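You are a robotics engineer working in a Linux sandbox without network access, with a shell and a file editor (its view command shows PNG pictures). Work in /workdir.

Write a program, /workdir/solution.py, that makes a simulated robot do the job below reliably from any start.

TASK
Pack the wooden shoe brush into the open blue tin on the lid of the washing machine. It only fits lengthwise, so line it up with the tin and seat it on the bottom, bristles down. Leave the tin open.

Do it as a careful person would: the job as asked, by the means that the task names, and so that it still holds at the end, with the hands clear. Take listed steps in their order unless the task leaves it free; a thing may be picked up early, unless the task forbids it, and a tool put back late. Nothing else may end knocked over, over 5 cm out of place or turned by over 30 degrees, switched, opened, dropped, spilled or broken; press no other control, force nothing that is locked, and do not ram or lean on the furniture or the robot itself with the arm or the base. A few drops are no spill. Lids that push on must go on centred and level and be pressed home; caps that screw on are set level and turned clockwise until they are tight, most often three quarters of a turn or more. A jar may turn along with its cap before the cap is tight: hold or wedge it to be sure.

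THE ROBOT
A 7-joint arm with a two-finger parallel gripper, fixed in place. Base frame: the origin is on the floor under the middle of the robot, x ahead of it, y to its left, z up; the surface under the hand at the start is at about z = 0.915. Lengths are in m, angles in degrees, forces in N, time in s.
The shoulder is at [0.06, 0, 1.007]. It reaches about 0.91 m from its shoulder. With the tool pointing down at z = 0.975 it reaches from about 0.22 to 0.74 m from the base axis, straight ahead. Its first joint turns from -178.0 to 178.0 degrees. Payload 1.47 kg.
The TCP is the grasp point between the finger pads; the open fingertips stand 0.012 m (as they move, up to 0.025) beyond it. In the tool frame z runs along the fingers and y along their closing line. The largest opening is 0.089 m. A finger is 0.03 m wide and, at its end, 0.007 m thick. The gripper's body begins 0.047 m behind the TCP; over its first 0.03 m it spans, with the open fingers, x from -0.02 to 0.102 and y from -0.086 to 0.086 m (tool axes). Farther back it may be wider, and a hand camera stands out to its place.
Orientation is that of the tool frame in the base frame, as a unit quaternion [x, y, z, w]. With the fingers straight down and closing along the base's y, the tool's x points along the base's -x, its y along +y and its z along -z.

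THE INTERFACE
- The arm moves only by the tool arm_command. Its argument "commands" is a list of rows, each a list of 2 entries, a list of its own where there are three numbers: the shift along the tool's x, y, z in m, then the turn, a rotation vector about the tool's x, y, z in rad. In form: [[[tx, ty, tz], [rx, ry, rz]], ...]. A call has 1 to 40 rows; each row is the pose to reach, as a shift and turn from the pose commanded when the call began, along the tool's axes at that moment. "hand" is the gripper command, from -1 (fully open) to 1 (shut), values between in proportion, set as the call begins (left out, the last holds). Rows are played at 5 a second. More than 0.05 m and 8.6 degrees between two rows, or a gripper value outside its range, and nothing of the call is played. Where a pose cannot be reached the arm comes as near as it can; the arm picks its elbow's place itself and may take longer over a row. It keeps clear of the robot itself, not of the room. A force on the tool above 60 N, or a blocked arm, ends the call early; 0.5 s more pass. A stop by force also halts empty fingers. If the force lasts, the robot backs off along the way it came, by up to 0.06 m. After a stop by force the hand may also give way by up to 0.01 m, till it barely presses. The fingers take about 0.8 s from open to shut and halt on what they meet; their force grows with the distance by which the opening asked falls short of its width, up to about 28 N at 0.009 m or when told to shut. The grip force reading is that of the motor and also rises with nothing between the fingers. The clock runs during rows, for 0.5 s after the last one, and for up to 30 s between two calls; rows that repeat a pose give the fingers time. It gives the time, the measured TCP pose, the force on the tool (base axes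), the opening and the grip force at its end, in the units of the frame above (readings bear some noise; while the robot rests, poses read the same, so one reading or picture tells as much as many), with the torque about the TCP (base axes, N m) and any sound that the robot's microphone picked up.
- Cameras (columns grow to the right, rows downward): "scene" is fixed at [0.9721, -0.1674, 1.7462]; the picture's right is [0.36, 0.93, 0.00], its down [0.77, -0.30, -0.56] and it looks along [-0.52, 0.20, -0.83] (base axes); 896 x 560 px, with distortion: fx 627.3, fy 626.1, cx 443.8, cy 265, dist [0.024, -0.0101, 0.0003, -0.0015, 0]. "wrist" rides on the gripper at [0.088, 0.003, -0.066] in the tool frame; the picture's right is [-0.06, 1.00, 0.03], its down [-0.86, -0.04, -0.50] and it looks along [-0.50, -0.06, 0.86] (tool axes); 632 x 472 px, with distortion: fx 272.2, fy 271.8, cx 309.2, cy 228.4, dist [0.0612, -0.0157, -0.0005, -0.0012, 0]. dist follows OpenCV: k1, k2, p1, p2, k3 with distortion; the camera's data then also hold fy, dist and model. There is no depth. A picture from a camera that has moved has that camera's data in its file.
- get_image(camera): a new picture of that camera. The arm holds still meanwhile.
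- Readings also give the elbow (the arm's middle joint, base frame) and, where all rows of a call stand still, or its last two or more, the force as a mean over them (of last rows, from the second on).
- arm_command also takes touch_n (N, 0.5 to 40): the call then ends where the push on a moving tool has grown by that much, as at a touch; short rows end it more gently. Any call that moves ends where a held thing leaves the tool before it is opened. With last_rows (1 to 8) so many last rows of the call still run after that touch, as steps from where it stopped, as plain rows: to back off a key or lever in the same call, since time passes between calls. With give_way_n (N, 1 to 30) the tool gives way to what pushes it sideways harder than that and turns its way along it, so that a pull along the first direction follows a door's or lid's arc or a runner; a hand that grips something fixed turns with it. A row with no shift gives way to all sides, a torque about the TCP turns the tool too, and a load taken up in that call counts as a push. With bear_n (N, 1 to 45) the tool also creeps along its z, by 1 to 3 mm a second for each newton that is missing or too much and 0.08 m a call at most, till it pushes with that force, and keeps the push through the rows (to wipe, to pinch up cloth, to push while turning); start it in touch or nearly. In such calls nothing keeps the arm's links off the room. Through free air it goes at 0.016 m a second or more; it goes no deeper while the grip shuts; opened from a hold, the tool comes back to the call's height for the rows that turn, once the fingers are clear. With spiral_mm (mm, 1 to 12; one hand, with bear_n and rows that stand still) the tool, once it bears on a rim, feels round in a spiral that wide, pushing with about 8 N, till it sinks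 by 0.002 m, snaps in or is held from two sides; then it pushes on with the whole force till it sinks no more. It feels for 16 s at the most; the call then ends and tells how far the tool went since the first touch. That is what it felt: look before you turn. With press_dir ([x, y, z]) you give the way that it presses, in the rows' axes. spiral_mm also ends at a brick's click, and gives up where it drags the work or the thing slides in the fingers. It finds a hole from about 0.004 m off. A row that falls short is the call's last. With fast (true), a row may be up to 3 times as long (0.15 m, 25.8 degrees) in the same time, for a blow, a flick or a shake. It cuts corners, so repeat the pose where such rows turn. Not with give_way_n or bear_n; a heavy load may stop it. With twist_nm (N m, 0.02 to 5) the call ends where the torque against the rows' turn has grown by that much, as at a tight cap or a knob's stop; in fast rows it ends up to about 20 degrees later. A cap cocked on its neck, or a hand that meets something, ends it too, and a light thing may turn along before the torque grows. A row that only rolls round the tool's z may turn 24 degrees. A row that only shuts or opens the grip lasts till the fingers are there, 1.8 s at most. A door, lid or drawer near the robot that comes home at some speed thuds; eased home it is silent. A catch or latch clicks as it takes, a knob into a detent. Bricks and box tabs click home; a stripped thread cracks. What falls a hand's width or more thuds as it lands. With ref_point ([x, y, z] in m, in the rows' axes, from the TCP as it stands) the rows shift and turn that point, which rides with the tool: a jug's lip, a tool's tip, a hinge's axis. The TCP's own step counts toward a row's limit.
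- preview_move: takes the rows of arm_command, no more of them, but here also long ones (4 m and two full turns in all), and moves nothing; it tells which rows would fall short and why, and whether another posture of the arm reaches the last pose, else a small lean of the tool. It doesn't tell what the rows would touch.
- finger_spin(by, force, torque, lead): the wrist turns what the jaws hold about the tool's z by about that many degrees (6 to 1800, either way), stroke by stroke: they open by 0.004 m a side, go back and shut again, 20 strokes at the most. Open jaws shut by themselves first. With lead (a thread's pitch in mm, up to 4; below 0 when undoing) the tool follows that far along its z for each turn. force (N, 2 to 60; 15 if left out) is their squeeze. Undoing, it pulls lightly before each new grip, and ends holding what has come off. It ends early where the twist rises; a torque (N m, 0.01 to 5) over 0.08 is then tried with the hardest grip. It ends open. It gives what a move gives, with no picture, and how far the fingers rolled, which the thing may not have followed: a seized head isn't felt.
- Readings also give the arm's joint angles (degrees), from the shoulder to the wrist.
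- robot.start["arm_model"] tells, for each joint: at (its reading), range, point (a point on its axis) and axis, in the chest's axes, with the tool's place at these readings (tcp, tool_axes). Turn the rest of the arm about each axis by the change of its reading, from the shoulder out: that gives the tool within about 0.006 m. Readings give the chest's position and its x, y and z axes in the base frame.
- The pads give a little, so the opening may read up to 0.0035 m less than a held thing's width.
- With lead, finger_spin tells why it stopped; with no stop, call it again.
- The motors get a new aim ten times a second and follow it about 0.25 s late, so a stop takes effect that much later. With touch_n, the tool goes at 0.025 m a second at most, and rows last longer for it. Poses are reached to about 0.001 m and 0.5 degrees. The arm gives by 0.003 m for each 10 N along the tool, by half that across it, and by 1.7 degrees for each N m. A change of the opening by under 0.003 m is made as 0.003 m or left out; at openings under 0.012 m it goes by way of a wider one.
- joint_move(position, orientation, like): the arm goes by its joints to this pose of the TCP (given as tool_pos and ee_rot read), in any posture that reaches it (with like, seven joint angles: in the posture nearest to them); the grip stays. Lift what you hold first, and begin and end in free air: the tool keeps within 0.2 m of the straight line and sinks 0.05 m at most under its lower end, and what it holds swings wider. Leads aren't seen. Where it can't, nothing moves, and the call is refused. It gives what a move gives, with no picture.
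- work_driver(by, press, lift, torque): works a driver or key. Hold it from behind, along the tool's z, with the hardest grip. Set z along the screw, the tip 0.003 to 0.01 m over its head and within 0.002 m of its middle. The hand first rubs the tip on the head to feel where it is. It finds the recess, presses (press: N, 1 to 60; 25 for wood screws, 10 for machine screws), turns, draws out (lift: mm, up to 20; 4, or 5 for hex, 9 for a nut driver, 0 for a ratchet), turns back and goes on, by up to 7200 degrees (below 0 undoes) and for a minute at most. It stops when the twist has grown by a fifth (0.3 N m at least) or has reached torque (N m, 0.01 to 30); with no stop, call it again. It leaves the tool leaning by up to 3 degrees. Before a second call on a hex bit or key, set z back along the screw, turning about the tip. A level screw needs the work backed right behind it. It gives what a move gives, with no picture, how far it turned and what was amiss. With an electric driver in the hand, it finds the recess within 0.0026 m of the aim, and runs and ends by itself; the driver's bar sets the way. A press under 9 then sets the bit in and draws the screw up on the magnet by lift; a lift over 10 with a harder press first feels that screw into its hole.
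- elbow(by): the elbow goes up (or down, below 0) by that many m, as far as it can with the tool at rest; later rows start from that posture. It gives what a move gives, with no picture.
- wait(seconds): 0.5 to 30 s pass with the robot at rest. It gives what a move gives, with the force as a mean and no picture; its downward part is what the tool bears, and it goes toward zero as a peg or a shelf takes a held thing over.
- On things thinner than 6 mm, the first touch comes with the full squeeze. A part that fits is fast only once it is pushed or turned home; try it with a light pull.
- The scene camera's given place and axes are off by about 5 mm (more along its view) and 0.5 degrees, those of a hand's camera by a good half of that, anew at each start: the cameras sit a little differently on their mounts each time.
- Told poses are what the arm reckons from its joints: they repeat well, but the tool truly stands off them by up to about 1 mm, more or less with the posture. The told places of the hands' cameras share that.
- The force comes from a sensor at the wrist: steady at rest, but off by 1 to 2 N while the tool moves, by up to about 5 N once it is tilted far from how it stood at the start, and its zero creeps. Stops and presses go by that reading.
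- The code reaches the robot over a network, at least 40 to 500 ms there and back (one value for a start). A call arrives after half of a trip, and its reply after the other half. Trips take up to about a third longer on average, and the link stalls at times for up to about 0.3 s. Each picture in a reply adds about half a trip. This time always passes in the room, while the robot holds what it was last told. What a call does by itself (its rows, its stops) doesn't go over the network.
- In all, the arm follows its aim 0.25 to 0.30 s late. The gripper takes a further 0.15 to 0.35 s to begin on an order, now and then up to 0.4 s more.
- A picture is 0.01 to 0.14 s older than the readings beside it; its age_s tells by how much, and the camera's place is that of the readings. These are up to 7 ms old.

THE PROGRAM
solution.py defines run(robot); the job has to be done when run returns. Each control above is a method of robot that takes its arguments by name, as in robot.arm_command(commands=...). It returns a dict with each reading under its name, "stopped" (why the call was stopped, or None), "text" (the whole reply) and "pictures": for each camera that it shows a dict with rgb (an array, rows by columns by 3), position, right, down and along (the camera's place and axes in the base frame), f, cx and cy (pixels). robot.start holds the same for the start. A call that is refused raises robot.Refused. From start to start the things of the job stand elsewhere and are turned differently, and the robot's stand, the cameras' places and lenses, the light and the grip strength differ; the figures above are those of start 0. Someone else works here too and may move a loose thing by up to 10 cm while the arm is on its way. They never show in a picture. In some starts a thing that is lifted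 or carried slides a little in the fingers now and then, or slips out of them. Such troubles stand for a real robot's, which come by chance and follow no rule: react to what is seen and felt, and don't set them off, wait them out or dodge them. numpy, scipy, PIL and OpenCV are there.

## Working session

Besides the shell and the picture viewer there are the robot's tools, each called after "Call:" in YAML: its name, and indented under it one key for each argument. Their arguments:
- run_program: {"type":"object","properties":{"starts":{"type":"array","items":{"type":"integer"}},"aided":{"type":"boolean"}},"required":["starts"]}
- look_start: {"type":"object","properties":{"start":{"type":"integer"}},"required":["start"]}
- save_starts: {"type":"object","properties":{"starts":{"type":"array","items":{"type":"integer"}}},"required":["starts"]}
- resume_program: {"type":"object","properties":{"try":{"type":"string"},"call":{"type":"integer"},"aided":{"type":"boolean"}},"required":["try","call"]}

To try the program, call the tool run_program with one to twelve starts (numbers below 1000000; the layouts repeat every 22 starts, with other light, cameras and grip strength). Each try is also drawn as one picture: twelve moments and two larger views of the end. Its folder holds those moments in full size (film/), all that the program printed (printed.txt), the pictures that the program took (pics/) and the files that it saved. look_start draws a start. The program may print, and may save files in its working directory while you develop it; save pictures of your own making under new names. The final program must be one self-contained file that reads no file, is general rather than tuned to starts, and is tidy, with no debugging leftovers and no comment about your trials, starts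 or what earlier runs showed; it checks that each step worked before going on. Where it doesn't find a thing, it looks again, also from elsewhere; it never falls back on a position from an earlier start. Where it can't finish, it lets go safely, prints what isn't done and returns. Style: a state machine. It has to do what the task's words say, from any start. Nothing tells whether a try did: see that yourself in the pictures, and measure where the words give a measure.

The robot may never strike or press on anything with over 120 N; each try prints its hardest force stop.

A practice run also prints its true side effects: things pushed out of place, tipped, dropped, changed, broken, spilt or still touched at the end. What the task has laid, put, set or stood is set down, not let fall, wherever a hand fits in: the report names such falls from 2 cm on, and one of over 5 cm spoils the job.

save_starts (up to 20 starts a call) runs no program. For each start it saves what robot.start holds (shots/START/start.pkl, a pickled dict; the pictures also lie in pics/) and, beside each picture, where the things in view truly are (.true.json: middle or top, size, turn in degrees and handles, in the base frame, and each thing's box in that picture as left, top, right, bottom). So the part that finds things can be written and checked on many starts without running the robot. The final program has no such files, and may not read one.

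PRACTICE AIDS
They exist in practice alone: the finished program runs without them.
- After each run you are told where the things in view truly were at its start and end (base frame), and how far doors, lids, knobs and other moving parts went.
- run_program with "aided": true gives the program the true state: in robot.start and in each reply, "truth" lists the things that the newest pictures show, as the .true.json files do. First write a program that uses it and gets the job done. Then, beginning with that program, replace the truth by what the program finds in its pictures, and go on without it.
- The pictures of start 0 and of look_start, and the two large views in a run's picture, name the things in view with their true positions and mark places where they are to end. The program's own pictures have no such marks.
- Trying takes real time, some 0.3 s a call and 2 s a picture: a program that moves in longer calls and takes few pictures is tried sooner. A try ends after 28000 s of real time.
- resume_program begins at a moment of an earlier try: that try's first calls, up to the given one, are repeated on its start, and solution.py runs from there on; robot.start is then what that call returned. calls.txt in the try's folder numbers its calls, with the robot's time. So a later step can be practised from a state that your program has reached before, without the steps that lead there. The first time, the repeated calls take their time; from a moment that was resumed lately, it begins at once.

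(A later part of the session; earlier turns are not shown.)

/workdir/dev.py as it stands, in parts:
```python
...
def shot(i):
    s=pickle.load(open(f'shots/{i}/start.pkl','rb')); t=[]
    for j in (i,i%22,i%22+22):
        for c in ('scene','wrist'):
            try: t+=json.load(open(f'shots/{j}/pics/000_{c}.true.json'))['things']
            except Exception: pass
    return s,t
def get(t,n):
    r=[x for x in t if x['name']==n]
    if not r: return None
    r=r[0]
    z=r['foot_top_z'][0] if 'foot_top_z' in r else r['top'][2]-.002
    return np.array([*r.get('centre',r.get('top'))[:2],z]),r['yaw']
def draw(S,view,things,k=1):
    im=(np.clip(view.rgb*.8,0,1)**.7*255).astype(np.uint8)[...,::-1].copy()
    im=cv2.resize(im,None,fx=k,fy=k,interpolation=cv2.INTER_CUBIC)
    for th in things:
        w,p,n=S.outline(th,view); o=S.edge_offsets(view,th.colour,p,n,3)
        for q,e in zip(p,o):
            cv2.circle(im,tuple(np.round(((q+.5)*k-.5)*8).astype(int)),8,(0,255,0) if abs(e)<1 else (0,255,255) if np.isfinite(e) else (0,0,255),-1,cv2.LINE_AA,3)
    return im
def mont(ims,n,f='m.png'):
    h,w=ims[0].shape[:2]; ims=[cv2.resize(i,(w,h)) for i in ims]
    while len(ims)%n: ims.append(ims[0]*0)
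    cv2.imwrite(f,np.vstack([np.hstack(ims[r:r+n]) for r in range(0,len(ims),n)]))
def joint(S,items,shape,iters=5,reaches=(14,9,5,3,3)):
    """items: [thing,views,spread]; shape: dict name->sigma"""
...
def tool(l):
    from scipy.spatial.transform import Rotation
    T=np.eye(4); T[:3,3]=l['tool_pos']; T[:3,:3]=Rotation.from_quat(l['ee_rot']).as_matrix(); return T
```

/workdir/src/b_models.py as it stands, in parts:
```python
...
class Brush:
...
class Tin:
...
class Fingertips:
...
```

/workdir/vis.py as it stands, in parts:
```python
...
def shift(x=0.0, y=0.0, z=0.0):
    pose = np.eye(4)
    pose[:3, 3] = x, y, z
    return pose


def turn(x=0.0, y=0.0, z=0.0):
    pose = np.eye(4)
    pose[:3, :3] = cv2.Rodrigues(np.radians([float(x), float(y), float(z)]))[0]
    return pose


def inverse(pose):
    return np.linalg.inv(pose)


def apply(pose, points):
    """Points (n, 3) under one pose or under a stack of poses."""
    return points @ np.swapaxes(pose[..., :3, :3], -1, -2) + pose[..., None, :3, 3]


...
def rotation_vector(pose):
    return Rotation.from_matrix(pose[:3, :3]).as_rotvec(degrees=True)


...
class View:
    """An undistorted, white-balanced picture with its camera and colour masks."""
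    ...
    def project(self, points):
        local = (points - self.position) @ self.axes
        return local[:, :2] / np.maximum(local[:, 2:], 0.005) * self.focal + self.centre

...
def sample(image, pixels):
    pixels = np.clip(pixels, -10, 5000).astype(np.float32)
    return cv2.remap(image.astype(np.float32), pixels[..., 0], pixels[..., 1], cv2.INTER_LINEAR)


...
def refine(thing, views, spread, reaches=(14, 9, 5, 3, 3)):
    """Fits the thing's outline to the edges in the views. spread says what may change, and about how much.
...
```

View /workdir/m.png

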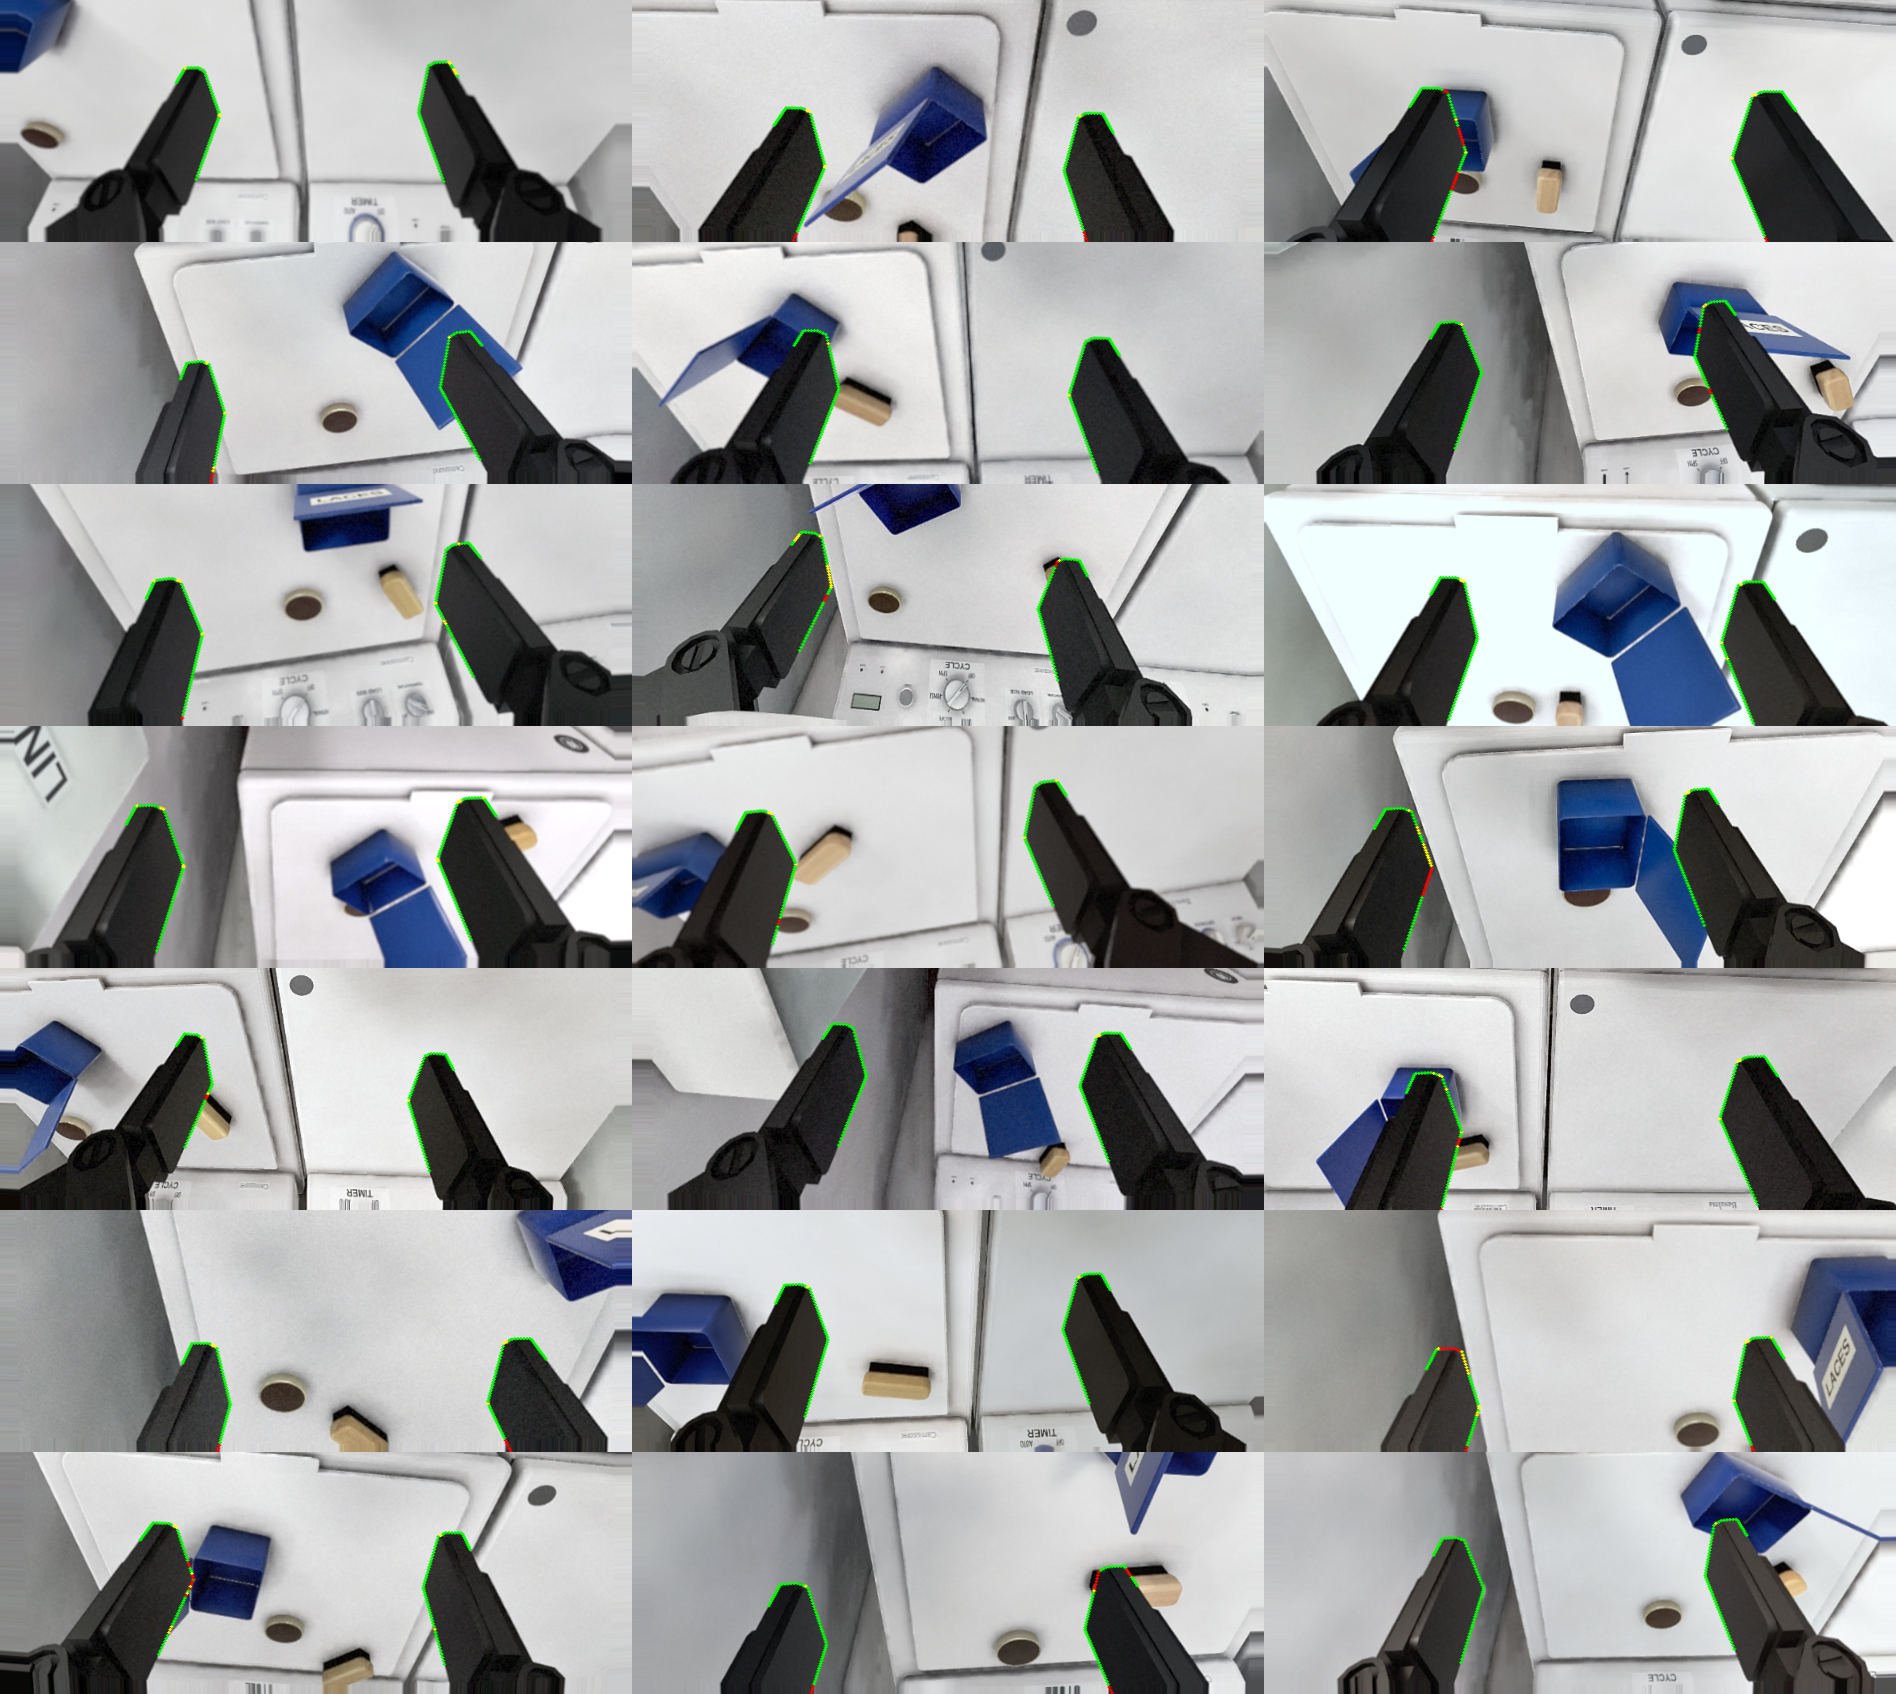

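```bash
cd /workdir; python3 - <<'E'
s=open('src/b_models.py').read()
for k,v in dict(xa=.0135,xb=.0153,ya=-.0005,yb=.0071,za=.0096,zb=.0098).items():
    import re; s=re.sub(rf'    {k}: float = .*',f'    {k}: float = {v}',s)
open('src/b_models.py','w').write(s)
E
cat src/a_*.py src/b_*.py src/c_*.py > vis.py
cat > t4.py <<'E'
import vis as S, time
from dev import *
from vis import *
np.set_printoptions(precision=1,suppress=True,linewidth=200)
B=[];T=[];tb=[];tt=[]
for r,i in (('003_start10',10),('005_start4',4),('005_start9',9),('005_start19',19),('003_start7',7),('004_start6',6)):
    s,_=shot(i); f,_=refine(Fingertips(tool(s),s['grip_width']),[View(s['pictures']['wrist'])],dict(x=.003,y=.003,z=.003,roll=.3,pitch=.3,yaw=.3),(35,20,10,5,3,3))
    off=-(inverse(tool(s))@f.pose)[:3,3]
    for tag,o,l in pickle.load(open(f'runs/{r}/log.pkl','rb')):
        if 'wrist' not in o['pictures']: continue
        v=View(o['pictures']['wrist'],tool(l)[:3,:3]@off)
        if tag in('b0','b1','b2','held') and not (i==7 and tag in ('b2','held')):
            p,y=get(o['truth'],'shoe brush'); B.append([Brush(shift(*p)@turn(z=y)),[v],dict(x=.002,y=.002,z=.002,yaw=1,pitch=.3,roll=.3)]); tb.append((i,tag,tool(l)))
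        if tag in('tin0','tin1','tin3','hover0','hover1'):
            p,y=get(o['truth'],'laces tin'); T.append([Tin(shift(*p)@turn(z=y)),[v],dict(x=.002,y=.002,z=.002,yaw=1,pitch=.3,roll=.3)]); tt.append((i,tag,tool(l)))
for nm,I,tg,sh in (('m',B,tb,dict(length=.0002,width=.001,height=.0003,bristle_height=.003,radius=.003,fillet=.002,fillet2=.002)),('m2',T,tt,dict(L=.0002,W=.001,H=.0002,R=.003,py=.002,pz=.002,ll=.002,lw=.002,lt=.002))):
    o=joint(S,I,sh)
    for it,(th,su),(i,tag,P) in zip(I,o,tg): print(i,tag,P[:3,:3].T@(th.pose-it[0].pose)[:3,3]*1e3,rotation_vector(inverse(it[0].pose)@th.pose),round(su,2),end=' ; ')
    print()
    ims=[draw(S,it[1][0],[th]) for it,(th,su) in zip(I,o)]
    mont([ims[k] for k in ((0,2,3,6,7,10) if nm=='m' else (0,4,5,6,7,8,9,10,11))],3,nm+'.png')
E
python3 t4.py
```

```text
{'length': 0.11001, 'width': 0.04197, 'height': 0.04025, 'bristle_height': 0.01976, 'radius': 0.0127, 'fillet': 0.00631, 'fillet2': 0.00378} [0.2 0.1 0.3 1.7 0.2 0.5 1.7]
10 b0 [-2.2  0.4  0.5] [ 0.  -0.1  0.5] 0.96 ; 10 b1 [-0.3  0.7 -0.4] [ 0.  -0.   0.3] 0.77 ; 10 b2 [ 0.3  0.6 -0.7] [ 0.  -0.1  0.5] 0.76 ; 10 held [ 0.4  0.4 -0.9] [-0.  -0.1  0.3] 0.52 ; 4 b0 [-1.9 -0.3 -0.7] [0.  0.  0.4] 0.8 ; 4 b1 [-1.2 -0.  -0.3] [0.  0.1 0.2] 0.89 ; 4 b2 [-0.9  0.  -0.6] [-0.  -0.1  0.4] 0.77 ; 4 held [-0.  -0.4 -2.2] [-0.  -0.1 -0.1] 0.75 ; 9 b0 [-1.5 -0.  -1. ] [0.  0.1 0.4] 0.82 ; 9 b1 [-0.4 -0.2 -1. ] [0.  0.1 0.5] 0.8 ; 9 b2 [ 0.1  0.1 -0.7] [0.  0.2 0.1] 0.72 ; 9 held [ 0.9 -0.3 -1. ] [-0.  -0.2  0.3] 0.74 ; 19 b0 [-1.3 -0.3 -0.9] [ 0.  -0.  -0.5] 0.93 ; 19 b1 [-3.2  2.7  2.5] [-0.   0.1 -0.2] 0.75 ; 19 b2 [-0.1  0.5 -0.9] [ 0.  -0.1 -1. ] 0.4 ; 19 b1 [ 0.1  0.6 -1.3] [ 0.  -0.  -0.3] 0.75 ; 19 b2 [ 0.4  0.4 -1.3] [ 0.  -0.  -0.5] 0.7 ; 19 held [ 0.2  0.9 -1.1] [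 0.  -0.  -0.2] 0.62 ; 7 b0 [-0.4 -0.  -0.5] [ 0.  -0.   0.1] 0.92 ; 7 b1 [-1.4  0.1 -0.2] [0.  0.  0.1] 0.8 ; 
{'L': 0.11981, 'W': 0.08929, 'H': 0.05991, 'R': 0.00815, 'py': 0.04448, 'pz': 0.06414, 'll': 0.12044, 'lw': 0.09387, 'lt': 0.00345} [0.2 0.3 0.2 0.4 0.2 0.5 0.3 0.5 0.2]
10 tin0 [-0.6 -0.2  1.8] [-0.   0.   0.8] 0.85 ; 10 tin1 [-0.5 -0.1  1.5] [0.  0.1 0.7] 0.85 ; 10 tin3 [-0.9  0.3  1.9] [-0.2 -0.1  0.9] 0.83 ; 10 hover0 [-1.  -0.1  1.6] [-0.1 -0.   0.7] 0.68 ; 10 hover1 [-0.6 -0.2  0.5] [0.  0.1 0.5] 0.51 ; 4 tin0 [-1.1  0.8  0.1] [ 0.2 -0.2 -0.6] 0.8 ; 4 hover0 [-1.6  1.1 -0.6] [ 0.2 -0.3 -0.4] 0.59 ; 4 hover1 [-0.9  0.6 -0.4] [-0.  -0.3 -0.3] 0.58 ; 9 tin0 [-1.4  0.4  0.9] [-0.1  0.2  0.5] 0.89 ; 9 hover0 [-1.5  0.4  1.1] [-0.   0.2  0.4] 0.72 ; 9 hover1 [-0.5  0.4 -0.3] [-0.1  0.2  0.3] 0.51 ; 19 tin0 [-0.5  0.6 -0.9] [ 0.  -0.2  0.3] 0.78 ; 19 hover0 [ 0.5  0.6 -0. ] [-0.1 -0.  -0.2] 0.82 ; 19 hover1 [-0.1  0.8 -0.3] [-0.1 -0.   0.3] 0.81 ; 7 tin0 [ 1.3 -0.1 -0.1] [ 0.1 -0.1  0.2] 0.87 ; 7 tin1 [ 1.1  0.3 -0.6] [ 0.1 -0.1  0.3] 0.97 ; 7 tin3 [ 0.6 -0.7 -0.4] [-0.   0.2  0.3] 0.87 ; 7 hover0 [1.7 0.1 0.5] [0.1 0.  0.3] 0.98 ; 7 hover1 [ 1.2  0.2 -0.7] [ 0.1 -0.2  0.2] 0.8 ; 6 tin0 [ 0.6 -1.2  0.9] [-0.2  0.2 -0.2] 0.87 ; 
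```

View /workdir/m.png

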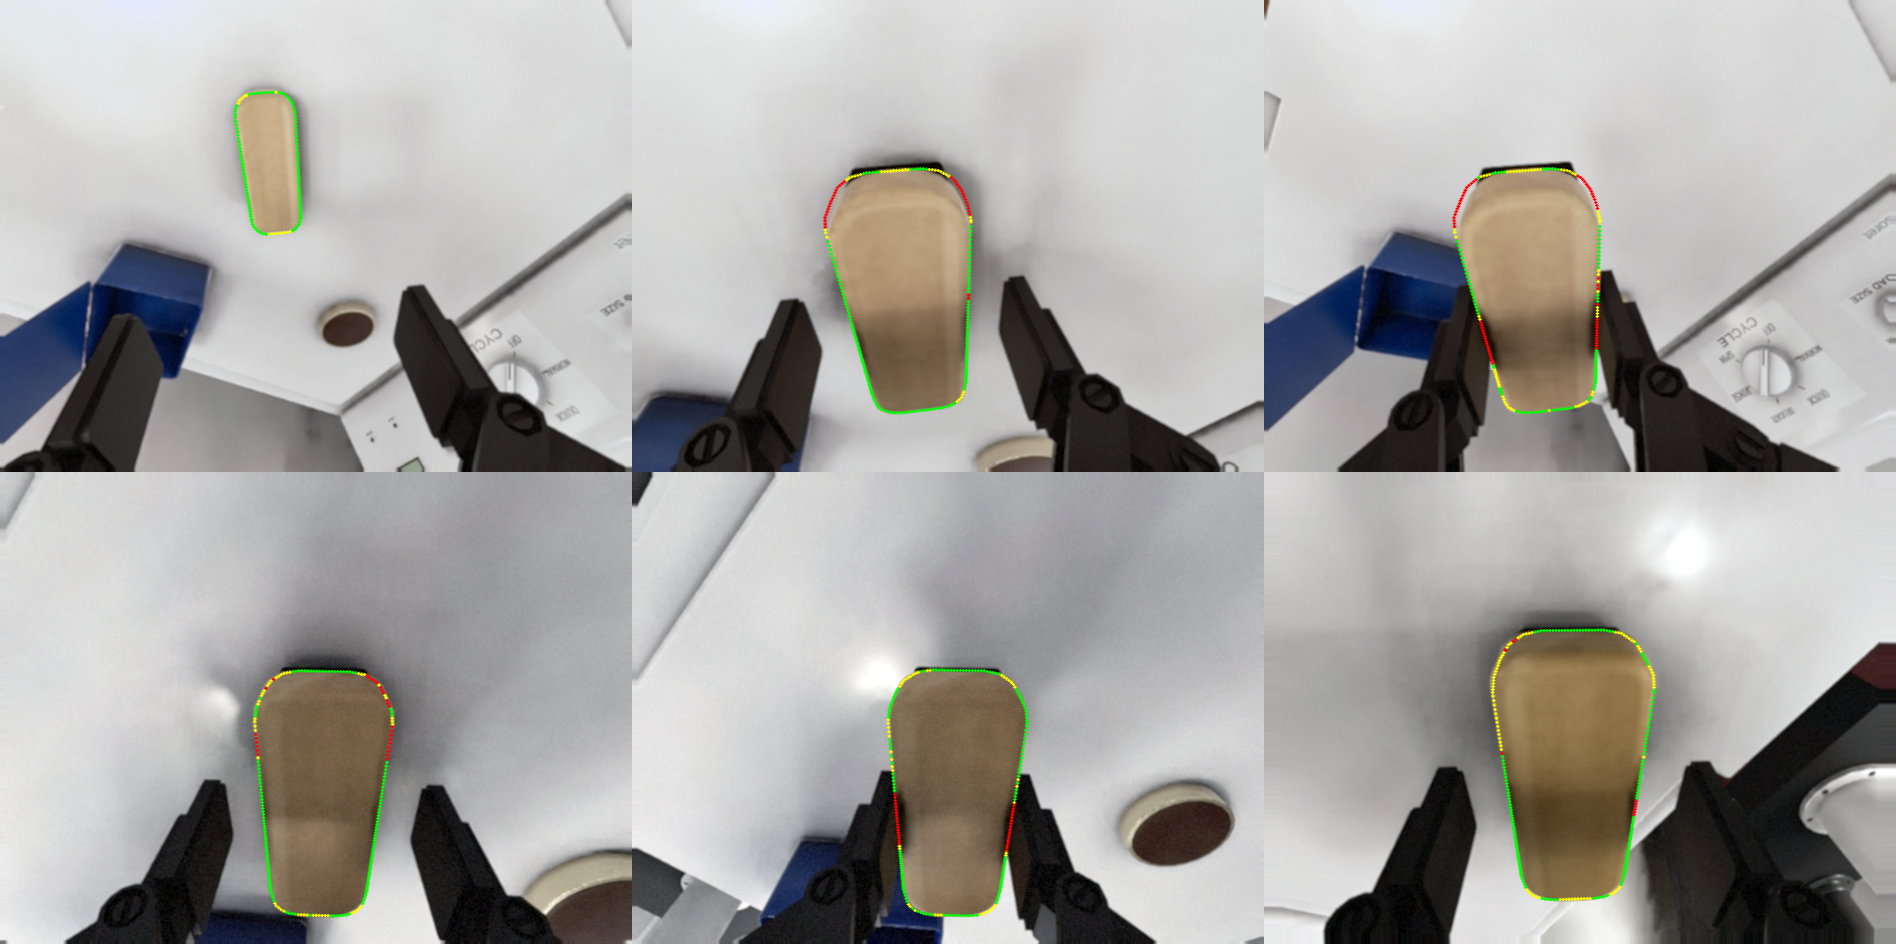

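View /workdir/m2.png

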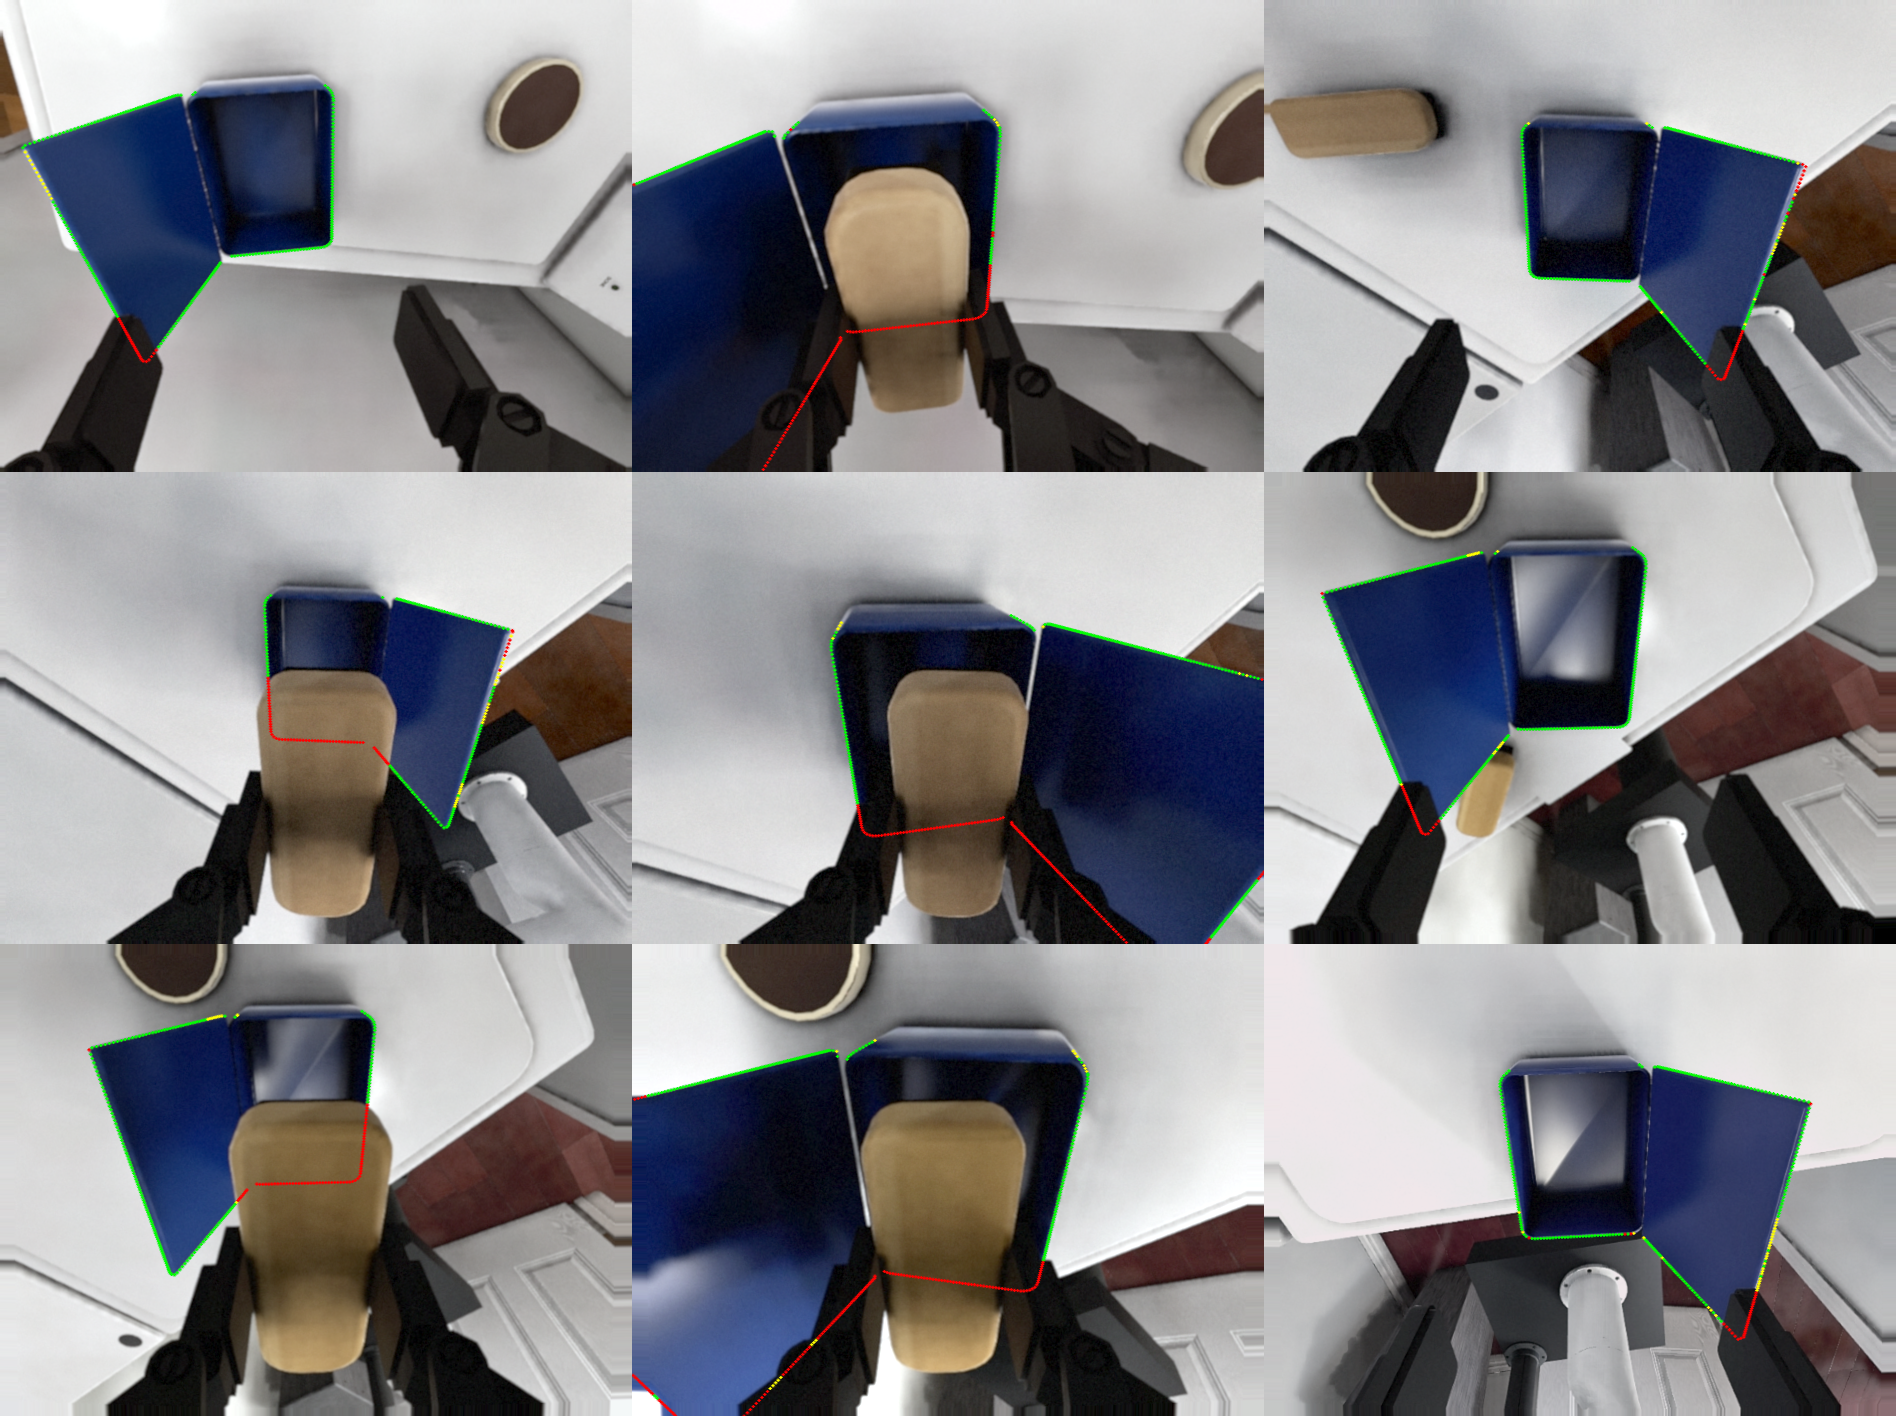

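```bash
cd /workdir; cat > t5.py <<'E'
import vis as S
from dev import *
from vis import *
ims=[]
for r,i in (('003_start10',10),('005_start4',4),('005_start9',9),('005_start19',19),('003_start7',7)):
    s,_=shot(i); f,_=refine(Fingertips(tool(s),s['grip_width']),[View(s['pictures']['wrist'])],dict(x=.003,y=.003,z=.003,roll=.3,pitch=.3,yaw=.3),(35,20,10,5,3,3))
    off=-(inverse(tool(s))@f.pose)[:3,3]
    D={tag:(o,l) for tag,o,l in pickle.load(open(f'runs/{r}/log.pkl','rb'))}
    for tag in ('b0','b1','b2'):
        o,l=D[tag]; v=View(o['pictures']['wrist'],tool(l)[:3,:3]@off); p,y=get(o['truth'],'shoe brush')
        X,Y=np.meshgrid(np.arange(-.065,.065,.00025),np.arange(.03,-.03,-.00025))
        px=v.project(apply(shift(*p)@turn(z=y),np.c_[X.ravel(),Y.ravel(),X.ravel()*0+.034])).reshape(*X.shape,2)
        ims.append((np.clip(sample(v.rgb,px)*.9,0,1)*255).astype(np.uint8)[...,::-1])
mont(ims,3)
E
python3 t5.py
```

```text
(no output)
```

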